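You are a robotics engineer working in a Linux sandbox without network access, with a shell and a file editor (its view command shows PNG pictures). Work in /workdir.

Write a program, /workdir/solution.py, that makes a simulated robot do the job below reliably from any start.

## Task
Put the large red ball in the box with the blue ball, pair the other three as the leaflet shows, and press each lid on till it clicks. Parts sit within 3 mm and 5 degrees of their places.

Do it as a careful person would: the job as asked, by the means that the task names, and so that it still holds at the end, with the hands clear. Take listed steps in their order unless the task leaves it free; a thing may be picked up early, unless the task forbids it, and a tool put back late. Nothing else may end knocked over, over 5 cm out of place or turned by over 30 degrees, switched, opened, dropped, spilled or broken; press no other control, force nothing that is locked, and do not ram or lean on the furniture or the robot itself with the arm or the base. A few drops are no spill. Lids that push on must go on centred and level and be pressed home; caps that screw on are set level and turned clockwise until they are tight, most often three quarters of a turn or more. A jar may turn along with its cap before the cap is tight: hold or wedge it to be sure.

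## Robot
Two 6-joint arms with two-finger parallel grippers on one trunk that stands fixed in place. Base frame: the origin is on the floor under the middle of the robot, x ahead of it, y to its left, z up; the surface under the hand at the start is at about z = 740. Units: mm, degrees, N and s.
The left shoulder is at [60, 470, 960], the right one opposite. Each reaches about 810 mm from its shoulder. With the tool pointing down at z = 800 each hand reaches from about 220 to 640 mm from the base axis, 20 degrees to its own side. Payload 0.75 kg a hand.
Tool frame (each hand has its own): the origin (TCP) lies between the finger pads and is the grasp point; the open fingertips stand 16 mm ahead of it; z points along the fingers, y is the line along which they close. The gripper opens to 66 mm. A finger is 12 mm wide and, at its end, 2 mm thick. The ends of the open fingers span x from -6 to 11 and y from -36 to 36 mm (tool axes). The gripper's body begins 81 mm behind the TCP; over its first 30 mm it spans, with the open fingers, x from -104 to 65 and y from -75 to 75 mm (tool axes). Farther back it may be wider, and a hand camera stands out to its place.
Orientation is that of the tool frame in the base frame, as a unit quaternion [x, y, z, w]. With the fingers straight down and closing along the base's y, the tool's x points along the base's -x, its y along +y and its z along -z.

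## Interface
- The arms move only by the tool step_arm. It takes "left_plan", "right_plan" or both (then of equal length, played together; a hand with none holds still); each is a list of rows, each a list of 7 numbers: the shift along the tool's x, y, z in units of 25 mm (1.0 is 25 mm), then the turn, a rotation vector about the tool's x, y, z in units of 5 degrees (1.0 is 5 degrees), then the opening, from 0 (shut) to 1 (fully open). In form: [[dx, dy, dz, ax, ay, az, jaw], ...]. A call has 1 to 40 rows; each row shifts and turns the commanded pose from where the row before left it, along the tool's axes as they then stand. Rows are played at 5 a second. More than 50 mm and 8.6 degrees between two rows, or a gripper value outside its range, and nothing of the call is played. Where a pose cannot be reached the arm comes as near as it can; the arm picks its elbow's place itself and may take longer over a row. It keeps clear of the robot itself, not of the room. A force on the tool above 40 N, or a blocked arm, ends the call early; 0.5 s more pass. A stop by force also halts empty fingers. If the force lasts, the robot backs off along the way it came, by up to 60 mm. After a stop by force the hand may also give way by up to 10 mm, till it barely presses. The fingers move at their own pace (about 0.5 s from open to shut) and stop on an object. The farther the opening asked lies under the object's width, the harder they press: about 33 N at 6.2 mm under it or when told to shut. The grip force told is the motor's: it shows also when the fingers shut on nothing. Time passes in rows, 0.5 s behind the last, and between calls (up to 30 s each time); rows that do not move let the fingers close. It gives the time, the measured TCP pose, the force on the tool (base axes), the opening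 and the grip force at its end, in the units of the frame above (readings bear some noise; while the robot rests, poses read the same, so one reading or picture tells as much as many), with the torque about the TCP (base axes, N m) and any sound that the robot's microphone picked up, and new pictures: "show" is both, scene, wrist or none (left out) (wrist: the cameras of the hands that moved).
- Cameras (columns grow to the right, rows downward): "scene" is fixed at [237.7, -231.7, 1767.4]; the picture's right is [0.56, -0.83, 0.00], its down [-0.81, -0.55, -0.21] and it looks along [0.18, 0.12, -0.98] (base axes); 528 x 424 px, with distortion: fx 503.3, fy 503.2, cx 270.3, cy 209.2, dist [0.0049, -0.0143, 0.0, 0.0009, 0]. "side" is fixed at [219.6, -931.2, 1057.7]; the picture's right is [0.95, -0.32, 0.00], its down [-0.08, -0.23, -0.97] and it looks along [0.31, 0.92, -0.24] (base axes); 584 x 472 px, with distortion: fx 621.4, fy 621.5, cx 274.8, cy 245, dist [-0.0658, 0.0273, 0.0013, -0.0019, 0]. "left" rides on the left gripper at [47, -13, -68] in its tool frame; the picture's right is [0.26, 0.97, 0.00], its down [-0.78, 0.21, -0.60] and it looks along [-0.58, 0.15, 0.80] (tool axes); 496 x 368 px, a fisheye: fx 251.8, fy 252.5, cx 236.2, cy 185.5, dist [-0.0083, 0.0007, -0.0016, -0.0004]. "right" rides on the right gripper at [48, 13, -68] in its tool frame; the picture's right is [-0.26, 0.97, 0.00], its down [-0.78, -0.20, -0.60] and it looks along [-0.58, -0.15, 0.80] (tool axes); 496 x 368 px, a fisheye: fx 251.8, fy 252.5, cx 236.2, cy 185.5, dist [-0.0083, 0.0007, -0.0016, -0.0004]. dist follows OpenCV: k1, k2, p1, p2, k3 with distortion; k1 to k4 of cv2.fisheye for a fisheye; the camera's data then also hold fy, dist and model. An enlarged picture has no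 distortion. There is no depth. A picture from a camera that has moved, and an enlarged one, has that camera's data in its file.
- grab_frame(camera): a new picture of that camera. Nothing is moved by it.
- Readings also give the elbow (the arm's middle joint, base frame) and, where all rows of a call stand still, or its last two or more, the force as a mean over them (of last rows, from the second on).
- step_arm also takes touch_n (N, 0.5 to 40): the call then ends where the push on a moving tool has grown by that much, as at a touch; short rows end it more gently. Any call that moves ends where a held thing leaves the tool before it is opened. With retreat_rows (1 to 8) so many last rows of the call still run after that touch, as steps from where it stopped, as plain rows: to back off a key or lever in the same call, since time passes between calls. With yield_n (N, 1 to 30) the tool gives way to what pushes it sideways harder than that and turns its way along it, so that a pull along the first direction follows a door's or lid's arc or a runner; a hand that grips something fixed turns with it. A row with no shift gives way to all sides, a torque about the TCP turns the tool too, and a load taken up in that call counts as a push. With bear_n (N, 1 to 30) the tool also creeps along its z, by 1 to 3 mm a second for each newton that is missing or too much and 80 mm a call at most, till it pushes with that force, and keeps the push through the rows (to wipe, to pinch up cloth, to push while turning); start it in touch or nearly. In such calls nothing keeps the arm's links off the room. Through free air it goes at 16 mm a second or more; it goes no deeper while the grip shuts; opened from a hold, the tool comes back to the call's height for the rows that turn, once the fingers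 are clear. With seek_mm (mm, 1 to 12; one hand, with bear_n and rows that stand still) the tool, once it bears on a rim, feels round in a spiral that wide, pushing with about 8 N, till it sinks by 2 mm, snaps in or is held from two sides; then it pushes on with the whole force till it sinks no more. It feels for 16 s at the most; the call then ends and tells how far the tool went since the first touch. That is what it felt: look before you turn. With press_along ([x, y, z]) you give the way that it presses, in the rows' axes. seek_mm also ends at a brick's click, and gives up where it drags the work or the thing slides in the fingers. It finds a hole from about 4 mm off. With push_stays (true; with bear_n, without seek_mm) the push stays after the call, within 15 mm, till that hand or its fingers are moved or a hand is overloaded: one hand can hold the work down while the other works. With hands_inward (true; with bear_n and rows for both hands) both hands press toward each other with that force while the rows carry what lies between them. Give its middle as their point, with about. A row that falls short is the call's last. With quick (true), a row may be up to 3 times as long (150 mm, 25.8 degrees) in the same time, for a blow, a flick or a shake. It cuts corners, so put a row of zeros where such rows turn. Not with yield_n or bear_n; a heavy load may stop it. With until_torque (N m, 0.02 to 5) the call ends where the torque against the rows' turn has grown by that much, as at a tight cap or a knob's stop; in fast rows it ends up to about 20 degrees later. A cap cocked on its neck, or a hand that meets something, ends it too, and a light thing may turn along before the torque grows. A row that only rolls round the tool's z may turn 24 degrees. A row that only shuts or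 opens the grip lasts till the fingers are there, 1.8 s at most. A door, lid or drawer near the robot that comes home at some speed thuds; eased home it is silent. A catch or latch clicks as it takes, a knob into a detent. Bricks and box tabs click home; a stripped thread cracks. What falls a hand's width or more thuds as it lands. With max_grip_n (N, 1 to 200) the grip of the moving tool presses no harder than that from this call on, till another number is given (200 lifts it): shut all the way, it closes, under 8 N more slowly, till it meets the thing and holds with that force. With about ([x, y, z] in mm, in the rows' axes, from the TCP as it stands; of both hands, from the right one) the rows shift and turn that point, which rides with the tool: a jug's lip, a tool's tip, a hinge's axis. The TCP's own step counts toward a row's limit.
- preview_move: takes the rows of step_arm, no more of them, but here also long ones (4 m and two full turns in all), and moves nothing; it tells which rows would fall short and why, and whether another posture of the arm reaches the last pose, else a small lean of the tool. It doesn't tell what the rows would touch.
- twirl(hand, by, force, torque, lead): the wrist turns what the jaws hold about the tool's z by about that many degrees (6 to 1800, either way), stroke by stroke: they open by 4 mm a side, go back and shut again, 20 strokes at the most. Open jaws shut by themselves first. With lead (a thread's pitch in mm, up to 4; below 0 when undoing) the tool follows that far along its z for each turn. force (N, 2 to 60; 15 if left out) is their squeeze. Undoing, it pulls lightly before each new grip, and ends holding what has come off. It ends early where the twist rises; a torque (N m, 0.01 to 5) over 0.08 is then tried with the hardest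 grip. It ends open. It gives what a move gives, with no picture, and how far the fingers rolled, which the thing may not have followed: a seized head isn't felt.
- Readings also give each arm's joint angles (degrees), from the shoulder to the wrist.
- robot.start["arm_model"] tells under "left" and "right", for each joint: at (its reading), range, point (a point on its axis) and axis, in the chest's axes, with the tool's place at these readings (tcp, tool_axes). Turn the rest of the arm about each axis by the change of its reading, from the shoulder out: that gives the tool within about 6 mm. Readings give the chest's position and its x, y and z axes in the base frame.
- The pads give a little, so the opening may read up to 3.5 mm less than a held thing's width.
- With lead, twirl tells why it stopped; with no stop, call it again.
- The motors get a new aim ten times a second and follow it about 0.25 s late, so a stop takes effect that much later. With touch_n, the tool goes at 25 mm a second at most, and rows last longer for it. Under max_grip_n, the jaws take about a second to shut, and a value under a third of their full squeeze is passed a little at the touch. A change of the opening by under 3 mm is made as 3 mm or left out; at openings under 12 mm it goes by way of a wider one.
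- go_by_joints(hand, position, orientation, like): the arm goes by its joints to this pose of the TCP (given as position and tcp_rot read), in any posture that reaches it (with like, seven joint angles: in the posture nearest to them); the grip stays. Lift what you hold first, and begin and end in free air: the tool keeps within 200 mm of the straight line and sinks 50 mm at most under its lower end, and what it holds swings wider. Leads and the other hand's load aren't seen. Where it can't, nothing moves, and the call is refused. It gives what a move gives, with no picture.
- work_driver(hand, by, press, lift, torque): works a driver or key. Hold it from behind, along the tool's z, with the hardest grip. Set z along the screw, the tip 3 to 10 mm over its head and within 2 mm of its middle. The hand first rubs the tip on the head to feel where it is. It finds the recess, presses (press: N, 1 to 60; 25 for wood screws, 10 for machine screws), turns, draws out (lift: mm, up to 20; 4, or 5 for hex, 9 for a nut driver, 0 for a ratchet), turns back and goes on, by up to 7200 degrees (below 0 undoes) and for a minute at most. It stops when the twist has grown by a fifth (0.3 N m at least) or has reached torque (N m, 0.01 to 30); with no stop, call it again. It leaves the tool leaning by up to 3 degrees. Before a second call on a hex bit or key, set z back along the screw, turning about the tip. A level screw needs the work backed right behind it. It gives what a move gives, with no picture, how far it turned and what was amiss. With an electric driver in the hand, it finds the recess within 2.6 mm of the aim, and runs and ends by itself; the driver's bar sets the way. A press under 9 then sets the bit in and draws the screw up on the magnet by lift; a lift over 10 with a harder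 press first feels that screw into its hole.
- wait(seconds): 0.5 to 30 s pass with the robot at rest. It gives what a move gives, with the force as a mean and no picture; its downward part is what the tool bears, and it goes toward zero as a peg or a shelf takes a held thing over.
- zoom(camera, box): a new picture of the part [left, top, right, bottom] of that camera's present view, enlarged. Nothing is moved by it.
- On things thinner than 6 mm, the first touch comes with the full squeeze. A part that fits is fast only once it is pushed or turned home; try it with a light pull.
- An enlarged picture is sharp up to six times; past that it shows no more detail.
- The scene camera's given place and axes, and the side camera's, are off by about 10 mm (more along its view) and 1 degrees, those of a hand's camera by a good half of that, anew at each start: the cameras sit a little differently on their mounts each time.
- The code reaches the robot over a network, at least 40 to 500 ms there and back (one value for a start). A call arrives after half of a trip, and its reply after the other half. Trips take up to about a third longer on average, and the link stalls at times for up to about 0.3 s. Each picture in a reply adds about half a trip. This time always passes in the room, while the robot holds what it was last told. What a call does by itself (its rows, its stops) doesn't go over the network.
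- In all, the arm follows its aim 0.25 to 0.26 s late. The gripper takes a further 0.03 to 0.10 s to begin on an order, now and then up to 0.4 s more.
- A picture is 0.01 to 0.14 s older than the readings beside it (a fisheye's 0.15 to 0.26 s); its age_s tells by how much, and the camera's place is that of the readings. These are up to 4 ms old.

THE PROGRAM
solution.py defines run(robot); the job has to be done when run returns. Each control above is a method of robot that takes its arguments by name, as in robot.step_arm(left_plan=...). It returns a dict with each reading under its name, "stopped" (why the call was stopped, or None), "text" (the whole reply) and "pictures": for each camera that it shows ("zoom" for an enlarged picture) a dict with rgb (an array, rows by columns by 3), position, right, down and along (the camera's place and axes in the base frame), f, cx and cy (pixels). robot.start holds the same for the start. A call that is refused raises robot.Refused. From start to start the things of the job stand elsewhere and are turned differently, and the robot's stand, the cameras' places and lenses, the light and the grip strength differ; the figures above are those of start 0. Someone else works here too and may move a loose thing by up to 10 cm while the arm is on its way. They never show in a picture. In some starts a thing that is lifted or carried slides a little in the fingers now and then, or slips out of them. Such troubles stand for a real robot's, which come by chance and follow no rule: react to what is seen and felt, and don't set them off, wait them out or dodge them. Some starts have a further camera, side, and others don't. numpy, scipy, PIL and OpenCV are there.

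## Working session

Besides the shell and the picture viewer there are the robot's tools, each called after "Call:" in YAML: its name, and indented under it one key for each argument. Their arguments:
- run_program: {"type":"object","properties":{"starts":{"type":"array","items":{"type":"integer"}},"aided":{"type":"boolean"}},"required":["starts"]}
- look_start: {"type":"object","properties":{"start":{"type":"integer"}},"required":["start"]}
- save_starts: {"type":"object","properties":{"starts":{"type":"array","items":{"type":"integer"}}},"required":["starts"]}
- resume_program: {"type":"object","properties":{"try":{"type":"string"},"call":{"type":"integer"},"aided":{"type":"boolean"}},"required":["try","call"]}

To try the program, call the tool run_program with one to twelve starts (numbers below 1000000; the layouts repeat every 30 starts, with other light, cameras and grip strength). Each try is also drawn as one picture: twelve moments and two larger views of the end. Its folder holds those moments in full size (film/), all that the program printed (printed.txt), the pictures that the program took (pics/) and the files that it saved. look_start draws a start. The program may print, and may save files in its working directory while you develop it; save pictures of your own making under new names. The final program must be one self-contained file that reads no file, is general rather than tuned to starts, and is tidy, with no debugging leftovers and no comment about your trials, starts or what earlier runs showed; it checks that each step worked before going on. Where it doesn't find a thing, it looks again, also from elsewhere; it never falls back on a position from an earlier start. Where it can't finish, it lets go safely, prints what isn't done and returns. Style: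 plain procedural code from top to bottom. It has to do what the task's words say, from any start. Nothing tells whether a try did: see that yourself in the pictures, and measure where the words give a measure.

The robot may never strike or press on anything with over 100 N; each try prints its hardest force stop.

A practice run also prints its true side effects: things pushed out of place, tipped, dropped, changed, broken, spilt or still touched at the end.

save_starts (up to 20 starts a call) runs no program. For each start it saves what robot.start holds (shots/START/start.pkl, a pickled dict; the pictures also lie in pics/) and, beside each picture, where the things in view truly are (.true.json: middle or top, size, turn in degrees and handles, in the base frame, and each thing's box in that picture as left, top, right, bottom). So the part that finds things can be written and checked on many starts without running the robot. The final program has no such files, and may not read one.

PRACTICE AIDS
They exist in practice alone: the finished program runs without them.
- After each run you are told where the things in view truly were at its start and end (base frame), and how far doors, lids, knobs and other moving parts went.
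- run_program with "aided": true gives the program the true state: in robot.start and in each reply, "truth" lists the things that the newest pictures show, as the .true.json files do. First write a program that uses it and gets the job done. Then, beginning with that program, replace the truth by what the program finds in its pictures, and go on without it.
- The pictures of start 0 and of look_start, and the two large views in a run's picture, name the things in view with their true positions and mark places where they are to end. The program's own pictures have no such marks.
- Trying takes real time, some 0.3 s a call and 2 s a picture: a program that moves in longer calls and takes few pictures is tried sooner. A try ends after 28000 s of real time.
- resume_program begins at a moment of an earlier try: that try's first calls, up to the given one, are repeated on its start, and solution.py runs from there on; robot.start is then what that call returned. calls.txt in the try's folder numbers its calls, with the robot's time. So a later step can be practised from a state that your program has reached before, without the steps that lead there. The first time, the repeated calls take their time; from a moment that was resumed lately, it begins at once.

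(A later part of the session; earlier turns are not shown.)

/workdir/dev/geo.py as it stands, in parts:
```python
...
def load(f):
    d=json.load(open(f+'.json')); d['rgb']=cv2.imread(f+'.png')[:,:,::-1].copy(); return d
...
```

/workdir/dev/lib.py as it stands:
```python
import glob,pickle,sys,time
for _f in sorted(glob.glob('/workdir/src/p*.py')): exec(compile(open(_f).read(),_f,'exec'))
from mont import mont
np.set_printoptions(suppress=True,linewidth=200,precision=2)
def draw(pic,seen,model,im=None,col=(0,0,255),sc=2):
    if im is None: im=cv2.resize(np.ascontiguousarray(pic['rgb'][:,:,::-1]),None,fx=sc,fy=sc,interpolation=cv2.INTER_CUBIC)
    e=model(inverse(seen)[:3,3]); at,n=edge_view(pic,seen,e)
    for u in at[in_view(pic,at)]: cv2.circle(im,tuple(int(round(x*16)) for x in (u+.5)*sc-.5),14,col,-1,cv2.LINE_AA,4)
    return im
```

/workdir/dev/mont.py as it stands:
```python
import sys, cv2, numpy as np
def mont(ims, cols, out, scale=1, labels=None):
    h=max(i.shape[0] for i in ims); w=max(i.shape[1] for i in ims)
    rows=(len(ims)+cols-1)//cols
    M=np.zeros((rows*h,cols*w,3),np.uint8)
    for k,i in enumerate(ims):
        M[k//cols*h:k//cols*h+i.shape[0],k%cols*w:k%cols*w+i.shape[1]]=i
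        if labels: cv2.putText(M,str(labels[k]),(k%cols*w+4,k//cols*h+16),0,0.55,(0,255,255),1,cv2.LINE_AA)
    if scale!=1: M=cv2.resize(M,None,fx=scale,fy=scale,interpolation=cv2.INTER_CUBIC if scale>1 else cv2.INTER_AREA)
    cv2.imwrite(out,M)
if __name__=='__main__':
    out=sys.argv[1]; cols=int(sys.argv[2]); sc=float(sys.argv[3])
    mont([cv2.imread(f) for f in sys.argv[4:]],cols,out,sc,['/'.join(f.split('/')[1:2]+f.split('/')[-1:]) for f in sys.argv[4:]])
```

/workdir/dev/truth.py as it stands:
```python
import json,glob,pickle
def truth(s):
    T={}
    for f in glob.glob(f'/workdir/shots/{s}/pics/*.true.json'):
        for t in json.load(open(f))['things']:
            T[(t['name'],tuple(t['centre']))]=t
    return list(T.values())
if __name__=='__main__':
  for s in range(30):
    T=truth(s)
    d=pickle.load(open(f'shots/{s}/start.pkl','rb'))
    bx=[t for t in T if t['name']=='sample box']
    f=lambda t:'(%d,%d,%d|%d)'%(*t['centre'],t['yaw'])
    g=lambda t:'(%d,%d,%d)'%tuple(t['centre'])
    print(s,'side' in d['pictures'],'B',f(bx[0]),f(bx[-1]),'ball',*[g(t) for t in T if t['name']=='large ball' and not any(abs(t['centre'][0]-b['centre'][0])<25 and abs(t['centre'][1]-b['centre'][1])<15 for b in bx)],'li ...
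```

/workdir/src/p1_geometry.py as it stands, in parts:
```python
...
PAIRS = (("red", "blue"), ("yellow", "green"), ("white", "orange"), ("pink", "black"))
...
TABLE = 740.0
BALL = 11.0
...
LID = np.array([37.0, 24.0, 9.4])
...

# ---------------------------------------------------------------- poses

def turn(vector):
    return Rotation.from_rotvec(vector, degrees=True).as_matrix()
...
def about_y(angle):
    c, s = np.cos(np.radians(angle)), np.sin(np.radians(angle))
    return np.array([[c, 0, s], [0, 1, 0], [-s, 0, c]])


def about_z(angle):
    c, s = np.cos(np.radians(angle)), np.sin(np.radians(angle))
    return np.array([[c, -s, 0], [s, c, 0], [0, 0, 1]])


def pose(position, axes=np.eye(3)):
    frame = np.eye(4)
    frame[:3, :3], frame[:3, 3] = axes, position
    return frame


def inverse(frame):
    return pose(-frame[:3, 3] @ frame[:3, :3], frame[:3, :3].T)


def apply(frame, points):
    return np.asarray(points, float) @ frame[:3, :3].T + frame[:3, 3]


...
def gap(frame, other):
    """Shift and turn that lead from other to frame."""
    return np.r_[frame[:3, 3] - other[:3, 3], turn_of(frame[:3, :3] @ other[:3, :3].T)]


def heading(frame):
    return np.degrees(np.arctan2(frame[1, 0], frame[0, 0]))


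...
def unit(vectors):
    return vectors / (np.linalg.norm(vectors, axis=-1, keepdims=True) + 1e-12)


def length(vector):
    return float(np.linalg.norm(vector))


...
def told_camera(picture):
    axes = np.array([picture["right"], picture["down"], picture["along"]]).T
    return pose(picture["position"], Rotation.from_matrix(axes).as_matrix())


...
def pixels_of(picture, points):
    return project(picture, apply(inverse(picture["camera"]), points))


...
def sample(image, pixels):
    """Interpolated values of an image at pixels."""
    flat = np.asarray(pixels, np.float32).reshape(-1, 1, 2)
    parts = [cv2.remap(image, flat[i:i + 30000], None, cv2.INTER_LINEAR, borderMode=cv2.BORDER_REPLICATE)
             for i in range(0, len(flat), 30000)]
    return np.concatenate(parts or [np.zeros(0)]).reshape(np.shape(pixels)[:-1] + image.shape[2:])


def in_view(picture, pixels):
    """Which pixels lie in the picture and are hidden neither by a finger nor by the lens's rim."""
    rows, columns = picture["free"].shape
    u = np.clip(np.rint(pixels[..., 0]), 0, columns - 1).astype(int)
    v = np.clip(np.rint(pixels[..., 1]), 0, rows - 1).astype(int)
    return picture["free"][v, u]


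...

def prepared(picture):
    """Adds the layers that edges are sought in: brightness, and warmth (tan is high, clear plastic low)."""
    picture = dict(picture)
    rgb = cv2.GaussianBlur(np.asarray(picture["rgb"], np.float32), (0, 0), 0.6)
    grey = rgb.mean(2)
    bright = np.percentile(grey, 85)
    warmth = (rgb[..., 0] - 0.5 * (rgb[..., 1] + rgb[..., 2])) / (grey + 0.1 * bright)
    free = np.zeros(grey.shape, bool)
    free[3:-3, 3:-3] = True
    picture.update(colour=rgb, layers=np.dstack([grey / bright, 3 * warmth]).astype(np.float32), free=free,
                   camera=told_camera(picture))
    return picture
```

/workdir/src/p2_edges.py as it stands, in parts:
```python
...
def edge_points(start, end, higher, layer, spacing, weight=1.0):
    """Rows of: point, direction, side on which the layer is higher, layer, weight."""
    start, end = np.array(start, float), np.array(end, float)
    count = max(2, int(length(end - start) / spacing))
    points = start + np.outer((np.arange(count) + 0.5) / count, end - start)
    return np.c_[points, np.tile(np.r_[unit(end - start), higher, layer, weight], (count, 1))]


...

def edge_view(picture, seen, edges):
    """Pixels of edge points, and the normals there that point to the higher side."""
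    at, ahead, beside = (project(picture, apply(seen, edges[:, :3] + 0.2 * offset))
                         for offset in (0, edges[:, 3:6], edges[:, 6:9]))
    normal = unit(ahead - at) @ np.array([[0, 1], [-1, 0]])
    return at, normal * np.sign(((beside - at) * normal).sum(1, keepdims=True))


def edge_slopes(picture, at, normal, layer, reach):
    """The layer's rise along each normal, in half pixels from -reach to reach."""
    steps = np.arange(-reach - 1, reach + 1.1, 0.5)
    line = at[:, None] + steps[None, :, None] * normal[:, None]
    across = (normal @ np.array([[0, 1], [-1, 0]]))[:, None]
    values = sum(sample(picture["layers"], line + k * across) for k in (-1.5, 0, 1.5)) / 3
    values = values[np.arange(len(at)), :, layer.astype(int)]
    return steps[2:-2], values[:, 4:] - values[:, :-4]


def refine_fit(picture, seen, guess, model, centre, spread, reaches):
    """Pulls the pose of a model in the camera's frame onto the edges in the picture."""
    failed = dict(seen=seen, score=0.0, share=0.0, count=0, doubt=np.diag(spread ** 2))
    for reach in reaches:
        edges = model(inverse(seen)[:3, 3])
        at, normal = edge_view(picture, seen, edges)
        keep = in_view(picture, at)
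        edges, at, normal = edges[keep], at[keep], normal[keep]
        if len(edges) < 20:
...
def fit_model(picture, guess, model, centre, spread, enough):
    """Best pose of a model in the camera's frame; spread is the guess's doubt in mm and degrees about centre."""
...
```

View /workdir/tmp/b.png

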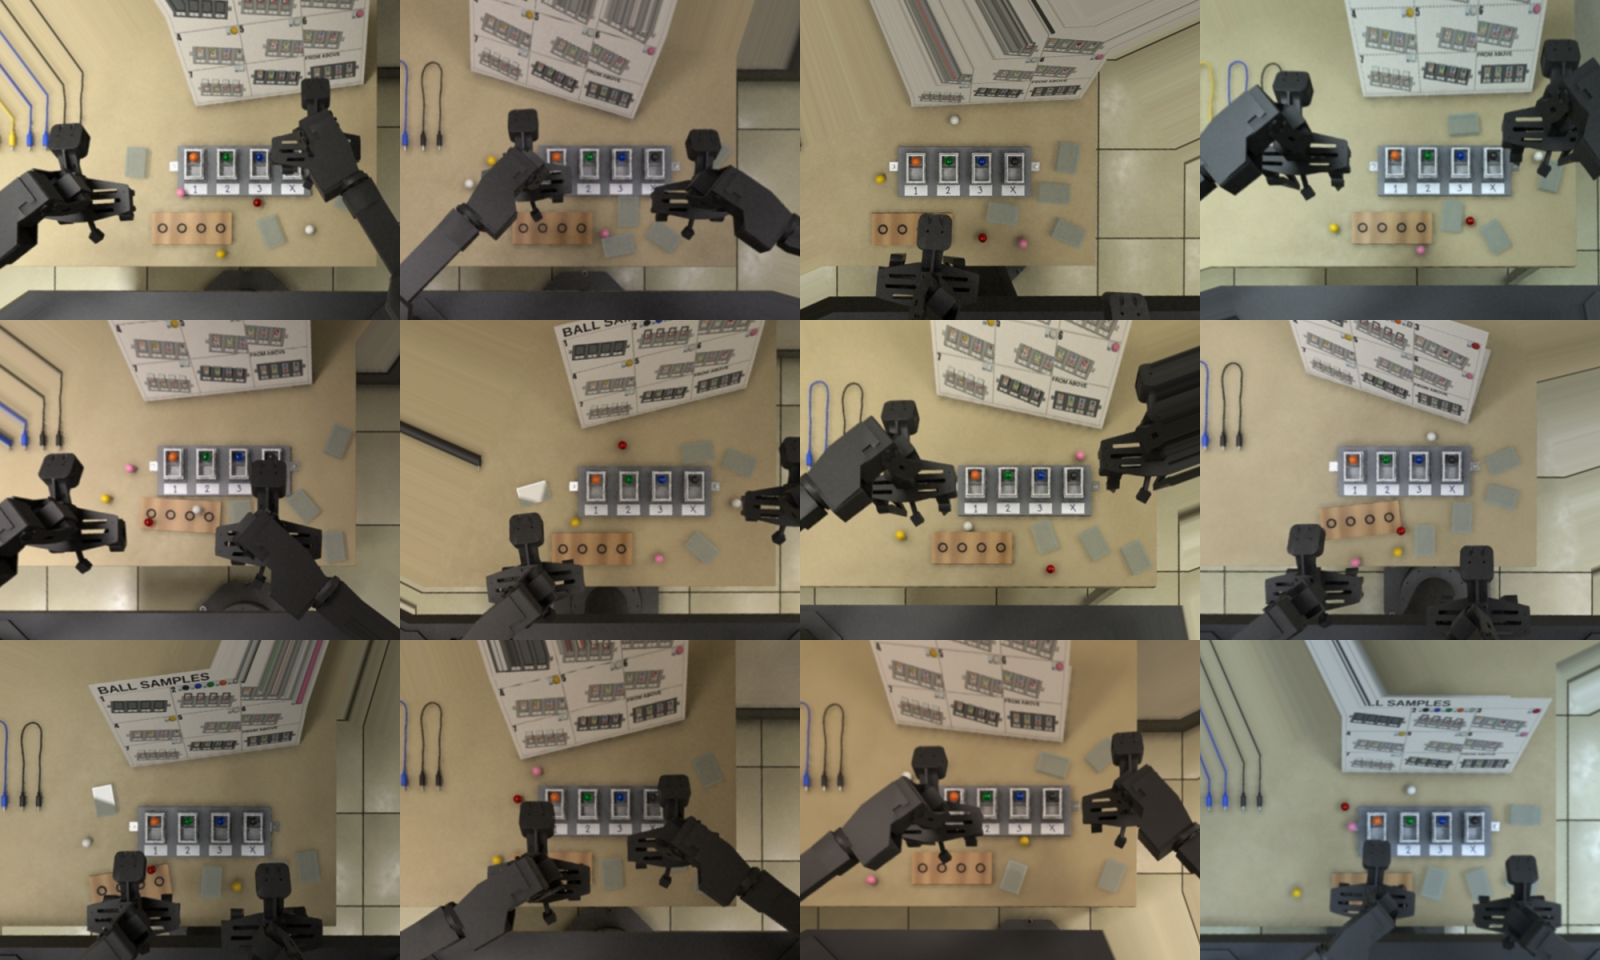

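```bash
cd /workdir; python3 - <<'E'
s=open('src/p1_geometry.py').read()
s=s[:s.index('def prepared')]+'''def prepared(picture, balance=1.0):
    """Adds the layers that edges are sought in: brightness, and warmth (tan is high, clear plastic low)."""
    picture = dict(picture)
    rgb = cv2.GaussianBlur(np.asarray(picture["rgb"] * balance, np.float32), (0, 0), 0.6)
    rgb /= np.percentile(rgb.mean(2), 85) + 1e-6
    free = np.zeros(rgb.shape[:2], bool)
    free[3:-3, 3:-3] = True
    if picture.get("model") == "fisheye":
        v, u = np.indices(free.shape)
        free &= np.hypot(u - picture["cx"], v - picture["cy"]) < 1.05 * picture["f"]
    picture.update(colour=rgb, layers=np.dstack([rgb.mean(2), 3 * warmth(rgb)]), free=free,
                   camera=told_camera(picture))
    return picture


def warmth(rgb):
    return (rgb[..., 0] - 0.5 * (rgb[..., 1] + rgb[..., 2])) / (rgb.mean(-1) + 0.1)
'''
s=s.replace('''UP = np''','''LEAFLET_HALF, LEAFLET_SLOPE = 205.0, 62.0
UP = np''').replace('''

# ---------------------------------------------------------------- poses''','''
# Tints under white light, each scaled to its largest channel.
TABLE_TINT = np.array([1.0, 0.915, 0.76])
TINTS = {"red": (1, 0.17, 0.15), "yellow": (1, 0.84, 0.2), "white": (1, 0.99, 0.97), "pink": (1, 0.61, 0.76),
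         "blue": (0.17, 0.41, 1), "green": (0.16, 1, 0.4), "orange": (1, 0.5, 0.24), "black": (1, 1, 1)}


# ---------------------------------------------------------------- poses''')
open('src/p1_geometry.py','w').write(s)
s=open('src/p2_edges.py').read()
a=s.index('def edge_slopes');b=s.index('def refine_fit')
s=s[:a]+'''def edge_slopes(picture, at, normal, layer, reach):
    """The layer's rise along each normal, in half pixels from -reach to reach. Layer 2 is any change of colour."""
    steps = np.arange(-reach - 1, reach + 1.1, 0.5)
    line = at[:, None] + steps[None, :, None] * normal[:, None]
    across = (normal @ np.array([[0, 1], [-1, 0]]))[:, None]
    values, colours = (sum(sample(picture[name], line + k * across) for k in (-1.5, 0, 1.5)) / 3
                       for name in ("layers", "colour"))
    change = np.linalg.norm(colours[:, 4:] - colours[:, :-4], axis=2)
    slopes = np.dstack([values[:, 4:] - values[:, :-4], change])
    return steps[2:-2], slopes[np.arange(len(at)), :, layer.astype(int)]


'''+s[b:]
s=s.replace('def edge_view','''def ball_edges(eye):
    """The outline of a ball that lies at the origin."""
    toward = unit(eye)
    first = unit(np.cross(toward, np.eye(3)[np.abs(toward).argmin()]))
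    angles = np.linspace(0, 2 * np.pi, 90, endpoint=False)[:, None]
    spoke = np.cos(angles) * first + np.sin(angles) * np.cross(toward, first)
    sine = min(BALL / length(eye), 0.9)
    points = BALL * (sine * toward + np.sqrt(1 - sine * sine) * spoke)
    return np.c_[points, np.cross(toward, spoke), spoke, np.full(90, 2), np.ones(90)]


def lid_edges(eye):
    """The outline of a lid that lies at the origin."""
    parts = []
    for along in range(3):
        first, second = np.eye(3)[(along + 1) % 3], np.eye(3)[(along + 2) % 3]
        half = np.eye(3)[along] * (LID - 1)
        for a in (first, -first):
            for b in (second, -second):
                middle = (a + b) * LID
                if ((eye - middle) @ a > 0) != ((eye - middle) @ b > 0):
                    parts.append(edge_points(middle - half, middle + half, a + b, 1, 1.0))
    return np.vstack(parts)


def finger_section(opening, back, side):
    """Corners of a finger's cross-section, that far back from its tip, in the frame between the tips."""
    inner, outer = opening / 2 + 0.099 * back, opening / 2 + 1.93 + 0.426 * min(back, 58)
    front, rear = 4.9 + 0.202 * back + 0.8 * max(back - 54, 0), -4.9 - 0.361 * back
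    return np.array([[front, side * outer, -back], [front, side * inner, -back],
                     [rear, side * inner, -back], [rear, side * outer, -back]])


def finger_edges(opening):
    parts = []
    for side in (-1, 1):
        tip, near, far = (finger_section(opening, back, side) for back in (0, 1, 36))
        parts += [edge_points(near[0], far[0], (0, side, 0), 0, 1.0), edge_points(near[2], far[2], (-1, 0, 0), 0, 1.0),
                  edge_points(tip[1] - [1, 0, 0], tip[2] + [1, 0, 0], (0, 0, 1), 0, 0.6)]
    return np.vstack(parts)


def edge_view''')
open('src/p2_edges.py','w').write(s)
E
cat > src/p3_finding.py <<'E'


# ---------------------------------------------------------------- finding things in a picture

def flat_view(picture, frame, half_x, half_y, step):
    """The picture as it falls on the x-y plane of a frame, with the place of each cell."""
    x, y = np.mgrid[-half_x:half_x + 0.01:step, -half_y:half_y + 0.01:step]
    places = apply(frame, np.dstack([x, y, 0 * x]))
    pixels = pixels_of(picture, places)
    return dict(rgb=sample(picture["colour"], pixels), seen=in_view(picture, pixels), places=places, step=step)


def table_view(picture, height, step):
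    """A view from above of the whole work area, in which the table is as bright as 1."""
    view = flat_view(picture, pose([500, 0, TABLE + height]), 340, 560, step)
    sight = unit(picture["camera"][:3, 3] - view["places"])
    view["seen"] &= sight[..., 2] > 0.62
    tan = view["seen"] & (np.abs(warmth(view["rgb"]) - 0.16) < 0.04)
    if tan.sum() > 50:
        view["rgb"] /= np.percentile(view["rgb"][tan].mean(1), 60)
    return view


def colour_balance(picture):
    """Gains that give the table, the commonest light colour in the work area, its tint under white light."""
    view = flat_view(prepared(picture), pose([450, 50, TABLE]), 170, 380, 5)
    colours = view["rgb"][view["seen"]]
    colours = colours[colours.mean(1) > 0.6 * np.percentile(colours.mean(1), 85)]
    tints = colours / colours.mean(1, keepdims=True)
    alike = np.linalg.norm(tints[::40, None] - tints[None], axis=2) < 0.03
    votes = alike.sum(1) * (warmth(tints[::40]) > np.percentile(warmth(tints), 5) + 0.06)
    return TABLE_TINT / np.median(tints[alike[votes.argmax()]], axis=0)


def likeness(rgb, colour):
    """How well colours suit a ball, from 0 to 1."""
    top = rgb.max(-1)
    miss = np.linalg.norm(rgb / (top[..., None] + 1e-6) - np.float32(TINTS[colour]), axis=-1)
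    if colour == "white":
        return np.clip(1.8 - miss / 0.11, 0, 1) * np.clip((top - 0.45) / 0.3, 0, 1)
    if colour == "black":
        return np.clip(1.5 - miss / 0.3, 0, 1) * np.clip((0.6 - top) / 0.15, 0, 1)
    return np.clip(1.6 - miss / 0.17, 0, 1) * np.clip(top / 0.2, 0, 1)


def within(view, frame, half_x, half_y):
    local = apply(inverse(frame), view["places"])
    return (np.abs(local[..., 0]) < half_x) & (np.abs(local[..., 1]) < half_y)


def coolness(view):
    """1 where a cell is light and greyer than the table, as paper, the rack and the lids are."""
    rgb = view["rgb"]
    return np.clip((0.135 - warmth(rgb)) / 0.06, 0, 1) * (rgb.mean(2) > 0.55) * view["seen"]


def pattern_scores(view, layer, pattern, size, angles):
    """For each cell, the best agreement of a turned pattern(x, y) with a layer, and the angle of that."""
    cells = int(size / view["step"])
    x, y = np.mgrid[-cells:cells + 1, -cells:cells + 1] * view["step"]
    scores = []
    for angle in np.radians(angles):
        kernel = pattern(x * np.cos(angle) + y * np.sin(angle), y * np.cos(angle) - x * np.sin(angle))
        kernel = np.where(kernel > 0, kernel / kernel[kernel > 0].sum(), kernel / -kernel[kernel < 0].sum())
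        scores.append(cv2.filter2D(np.float32(layer), -1, np.float32(kernel), borderType=cv2.BORDER_CONSTANT))
    return np.max(scores, 0), np.asarray(angles)[np.argmax(scores, 0)]


def peaks(score, apart, count):
    """The cells of the highest scores that lie some cells apart."""
    score, found = np.float32(score).copy(), []
    for _ in range(count):
        cell = np.unravel_index(score.argmax(), score.shape)
        found.append(cell)
        cv2.circle(score, (int(cell[1]), int(cell[0])), int(apart), -9.0, -1)
    return found


def rack_pattern(x, y):
    across = np.abs(y % 80 - 40)
    plate = (np.abs(x + 12.5) < 62) & (np.abs(y) < 165)
    label = (np.abs(x + 58) < 13) & (across < 28)
    wall = (np.abs(x) < 37) & (across < 24) & ((np.abs(x) > 29) | (across > 16))
    return plate * (2.0 * (label | wall) - 1)


def find_rack(picture):
    """The rack's frame on the table as this camera's data have it, or None."""
    view = table_view(picture, 18, 3.0)
    layer = np.clip(view["rgb"].mean(2), 0.6, 1.5) * view["seen"]
    score, angle = pattern_scores(view, layer, rack_pattern, 185, np.arange(-45, 46, 3))
    fits = []
    for cell in peaks(score, 12, 3):
        guess = pose([*view["places"][cell][:2], TABLE], about_z(angle[cell]))
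        fits.append(fit_model(picture, inverse(picture["camera"]) @ guess, rack_edges, (0, 0, 20),
                              (6, 6, 15, 0.8, 0.8, 2), 0.9))
    fit = max(fits, key=lambda one: one["score"])
    return picture["camera"] @ fit["seen"] if fit["share"] > 0.5 else None


def leaflet_pattern(x, y):
    paper = (x > 0) & (x < 25) & (np.abs(y) < LEAFLET_HALF)
    return 2.0 * paper - ((np.abs(x) < 25) & (np.abs(y) < LEAFLET_HALF + 40))


def find_leaflet(picture, rack):
    """The middle of the standing leaflet's foot, with x pointing behind it, or None."""
    view = table_view(picture, 0, 3.0)
    behind = apply(inverse(rack), view["places"])[..., 0] > 60
    score, angle = pattern_scores(view, coolness(view) * behind, leaflet_pattern, 250, np.arange(-40, 41, 1.5))
    cell = peaks(score * within(view, rack, 400, 280), 1, 1)[0]
    return pose(view["places"][cell], about_z(angle[cell])) if score[cell] > 0.45 else None


def on_leaflet(view, leaflet):
    if leaflet is None:
        return np.zeros(view["seen"].shape, bool)
    local = apply(inverse(leaflet), view["places"])
    return (local[..., 0] > -3) & (np.abs(local[..., 1]) < LEAFLET_HALF + 8 + 0.8 * local[..., 0])


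def lid_pattern(x, y):
    outside = np.maximum(np.abs(x) - LID[0], np.abs(y) - LID[1])
    return 1.0 * (outside < 0) - ((outside > 4) & (outside < 12))


def fit_lid(picture, guess, spread):
    """A lid's frame near the guess, and the share of its outline that was found."""
    fit = fit_model(picture, inverse(picture["camera"]) @ guess, lid_edges, (0, 0, 0), spread, 0.85)
    return picture["camera"] @ fit["seen"], fit["share"] * (fit["count"] > 70)


def find_lids(picture, rack, leaflet):
    """Frames of the lids that lie loose on the table, the plainest first."""
    view = table_view(picture, LID[2], 2.0)
    taken = within(view, rack @ pose([-12.5, 0, 0]), 64, 167) | on_leaflet(view, leaflet)
    score, angle = pattern_scores(view, coolness(view) * ~taken, lid_pattern, 62, np.arange(-90, 90, 6))
    lids = []
    for cell in peaks(score, 22, 6):
        if score[cell] > 0.5:
            lid, share = fit_lid(picture, pose(view["places"][cell], about_z(angle[cell])), (3, 3, 0.5, 0.1, 0.1, 4))
            if share > 0.5 and score[cell] + share > 1.2:
                lids.append(lid)
    return lids


def ball_scores(view, colour, radius):
    """For each cell, how much it looks like the middle of a round thing of that colour."""
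    cells = int(1.7 * radius / view["step"])
    x, y = np.mgrid[-cells:cells + 1, -cells:cells + 1] * view["step"]
    far, angle = np.hypot(x, y) / radius, np.arctan2(y, x)
    smooth = cv2.GaussianBlur(view["rgb"], (0, 0), 0.7 / view["step"])
    gx, gy = (np.gradient(smooth, view["step"], axis=axis) for axis in (0, 1))
    power = (gx * gx + gy * gy).sum(2) + 0.02 ** 2
    ring = np.exp(-((far - 1) / 0.1) ** 2)
    ring, core = ring / ring.sum(), (far < 0.8) / (far < 0.8).sum()
    rounded = sum(cv2.filter2D(np.float32(field.sum(2) / power * view["seen"]), -1, np.float32(ring * wave))
                  for field, wave in ((gx * gx - gy * gy, np.cos(2 * angle)), (2 * gx * gy, np.sin(2 * angle))))
    coloured = cv2.filter2D(np.float32(likeness(view["rgb"], colour) * view["seen"]), -1, np.float32(core))
    return np.maximum(rounded, 0) * coloured


def find_ball(picture, colour, rack, leaflet):
    """The likeliest place of a ball in the whole work area, and its score."""
    view = table_view(picture, BALL + 3, 1.25)
    score = ball_scores(view, colour, BALL) * ~on_leaflet(view, leaflet)
    for side in (-1, 1):
        score[within(view, rack @ pose([-3, side * 176, 0]), 9, 9)] = 0
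    cell = peaks(score, 1, 1)[0]
    return view["places"][cell], float(score[cell])


def fit_ball(picture, colour, near, reach, depth):
    """A ball's middle, sought up to reach across the line of sight and depth along it; None if it isn't there."""
    camera = picture["camera"]
    sight = unit(near - camera[:3, 3])
    across = unit(np.cross(camera[:3, 1], sight))
    axes = np.c_[across, np.cross(sight, across), sight]
    distance = length(near - camera[:3, 3])
    view = flat_view(picture, pose(near, axes), reach + 16, reach + 16, 0.6)
    inside = np.linalg.norm(view["places"] - near, axis=2) <= reach
    top, guess = 0.0, near
    for scale in 1 + np.array([0, -0.75, 0.75, -1.5, 1.5]) * depth / distance:
        score = ball_scores(view, colour, BALL / scale) * inside
        cell = peaks(score, 1, 1)[0]
        if score[cell] > top + 0.01:
            top, guess = score[cell], camera[:3, 3] + scale * (view["places"][cell] - camera[:3, 3])
    if top < 0.12:
        return None
    seen = inverse(camera) @ pose(guess, axes)
    fit = refine_fit(picture, seen, seen, ball_edges, np.zeros(3), np.array([2, 2, depth, 0.01, 0.01, 0.01]),
                     (4, 3, 2, 2))
    return (camera @ fit["seen"])[:3, 3] if fit["share"] > 0.5 else None
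E
cat > dev/s2.py <<'E'
from lib import *
from truth import truth
bad=[];SC={c:[] for c,_ in PAIRS};LE=[];ims=[];lf=[]
t0=time.time()
for s in range(int(sys.argv[1]),int(sys.argv[2])):
    d=pickle.load(open(f'/workdir/shots/{s}/start.pkl','rb'));raw=d['pictures']['scene'];p=prepared(raw,colour_balance(raw));T=truth(s)
    b=np.array([t['centre'] for t in T if t['name']=='sample box']);rack=pose([b[0,0],b[:,1].max()-120,740])
    r=find_rack(p)
    if r is None or length(gap(r,rack)[:2])>45: print(s,'RACK',r if r is None else gap(r,rack));continue
    p['camera']=rack@inverse(r)@p['camera']
    leaf=find_leaflet(p,rack)
    if leaf is None: print(s,'no leaflet')
    else:
        lf.append([*(leaf[:2,3]-rack[:2,3]),heading(leaf)])
        v=flat_view(p,leaf@pose([0,0,0],about_y(-LEAFLET_SLOPE))@pose([130,0,0]),160,230,1.5);ims.append(np.clip(v['rgb'][::-1,::-1,::-1]*v['seen'][::-1,::-1,None]*170,0,255).astype(np.uint8))
    B=np.array([t['centre'] for t in T if t['name']=='large ball'])
    for c,_ in PAIRS:
        x,sc=find_ball(p,c,rack,leaf);e=np.linalg.norm(B[:,:2]-x[:2],axis=1).min();SC[c].append((sc,e))
        if e>8 and sc>.2: print(s,c,'false',(x-rack[:3,3]).round(),round(sc,2))
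    LT=[t for t in T if t['name']=='box lid'];ls=find_lids(p,rack,leaf)
    for l in ls:
        t=min(LT,key=lambda t:length(t['centre'][:2]-l[:2,3]));e=length(t['centre'][:2]-l[:2,3]);a=(heading(l)-t['yaw'])%180-90
        LE.append((e,abs(a)))
        if e>6 or abs(a)>4: print(s,'lid off',l[:2,3].round(),round(e,1),round(a,1))
    for t in LT:
        if not any(length(t['centre'][:2]-l[:2,3])<15 for l in ls):
            v=flat_view(p,pose(t['centre'],about_z(t['yaw']+90)),37,24,2);vis=((v['rgb'].mean(2)>.5)&v['seen']).mean()
            if vis>.85: print(s,'lid missed',t['centre'],round(vis,2))
print(time.time()-t0)
for c,v in SC.items():
    v=np.array(v);print(c,np.sort(v[v[:,1]<8,0])[[0,1,2,3,5,10,20]],'false',np.sort(v[v[:,1]>=8,0])[-4:],np.percentile(v[v[:,1]<8,1],[50,95]))
print(len(LE),np.percentile(LE,[50,95],axis=0),np.min(lf,0),np.max(lf,0))
mont(ims[:30],6,'/workdir/tmp/a.png',1)
E
cd dev; python3 s2.py 0 90
```

```text
0 RACK None
1 RACK None
2 lid missed [371.0, 15.0, 749.0] 1.0
2 lid missed [322.0, -145.0, 749.0] 1.0
2 lid missed [421.0, -109.0, 749.0] 1.0
4 RACK None
7 lid off [ 547. -345.] 111.2 67.9
8 pink false [-134.  110.   14.] 0.23
9 RACK None
10 white false [-14.  45.  14.] 0.59
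10 lid missed [608.0, -233.0, 749.0] 0.88
12 lid missed [421.0, -321.0, 749.0] 1.0
13 pink false [-90.  19.  14.] 0.38
13 lid missed [375.0, -30.0, 749.0] 1.0
14 lid missed [536.0, -235.0, 749.0] 0.94
15 lid missed [453.0, -303.0, 749.0] 0.87
16 lid off [ 441. -345.] 105.4 -12.0
17 yellow false [ 60. 571.  14.] 0.24
17 lid off [330. 403.] 476.8 -62.7
17 lid missed [578.0, -30.0, 749.0] 1.0
18 yellow false [ 59. 572.  14.] 0.39
18 lid missed [400.0, -306.0, 749.0] 1.0
20 lid missed [624.0, -119.0, 749.0] 1.0
21 RACK None
22 white false [-14. 121.  14.] 0.63
22 lid missed [506.0, -331.0, 749.0] 1.0
22 lid missed [320.0, -238.0, 749.0] 1.0
24 RACK None
27 white false [ -14. -120.   14.] 0.62
28 yellow false [ 58. 570.  14.] 0.42
28 white false [-295. -181.   14.] 0.53
30 RACK None
32 lid missed [508.0, -143.0, 749.0] 1.0
33 lid off [196. 294.] 433.1 5.9
33 lid off [ 788. -444.] 344.0 13.6
36 lid missed [546.0, -287.0, 749.0] 0.87
37 RACK None
39 pink false [-156.  106.   14.] 0.25
40 lid off [211. 404.] 429.9 -71.1
42 lid missed [421.0, -321.0, 749.0] 1.0
43 lid missed [351.0, -122.0, 749.0] 1.0
44 RACK None
46 RACK None
47 lid missed [578.0, -30.0, 749.0] 1.0
47 lid missed [379.0, -252.0, 749.0] 0.87
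52 lid missed [506.0, -331.0, 749.0] 1.0
54 lid off [ 448. -292.] 111.7 2.8
54 lid missed [715.0, -180.0, 749.0] 1.0
58 lid off [196. 341.] 491.2 63.7
59 RACK None
61 lid missed [506.0, -260.0, 749.0] 1.0
66 lid missed [546.0, -288.0, 749.0] 1.0
67 lid missed [460.0, -232.0, 749.0] 1.0
67 lid missed [548.0, -234.0, 749.0] 1.0
70 RACK None
72 lid missed [333.0, -84.0, 749.0] 1.0
73 lid missed [667.0, -210.0, 749.0] 1.0
74 lid missed [536.0, -235.0, 749.0] 0.92
76 lid off [377. -78.] 10.7 0.2
77 lid missed [610.0, -321.0, 749.0] 1.0
78 lid off [ 402. -312.] 6.1 -0.4
82 pink false [-130.  149.   14.] 0.24
83 white false [-61. 135.  14.] 0.68
84 pink false [-156.  105.   14.] 0.25
85 RACK None
87 lid missed [323.0, -181.0, 749.0] 1.0
88 yellow false [ 59. 572.  14.] 0.33
88 white false [-61.  24.  14.] 0.6
88 pink false [-128.  132.   14.] 0.24
228.27449989318848
red [0.04 0.05 0.11 0.16 0.31 0.63 0.71] false [0.   0.   0.   0.03] [1.18 3.14]
yellow [0.06 0.33 0.58 0.67 0.72 0.75 0.82] false [0.24 0.33 0.39 0.42] [1.03 2.98]
white [0.62 0.77 0.82 0.86 0.88 0.9  0.93] false [0.6  0.62 0.63 0.68] [1.06 2.28]
pink [0.44 0.5  0.54 0.62 0.7  0.74 0.77] false [0.24 0.25 0.25 0.38] [1.46 3.79]
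230 [[1.74 0.36]
 [5.09 1.64]] [  96.  -103.   -17.5] [197. 141.  20.]
```

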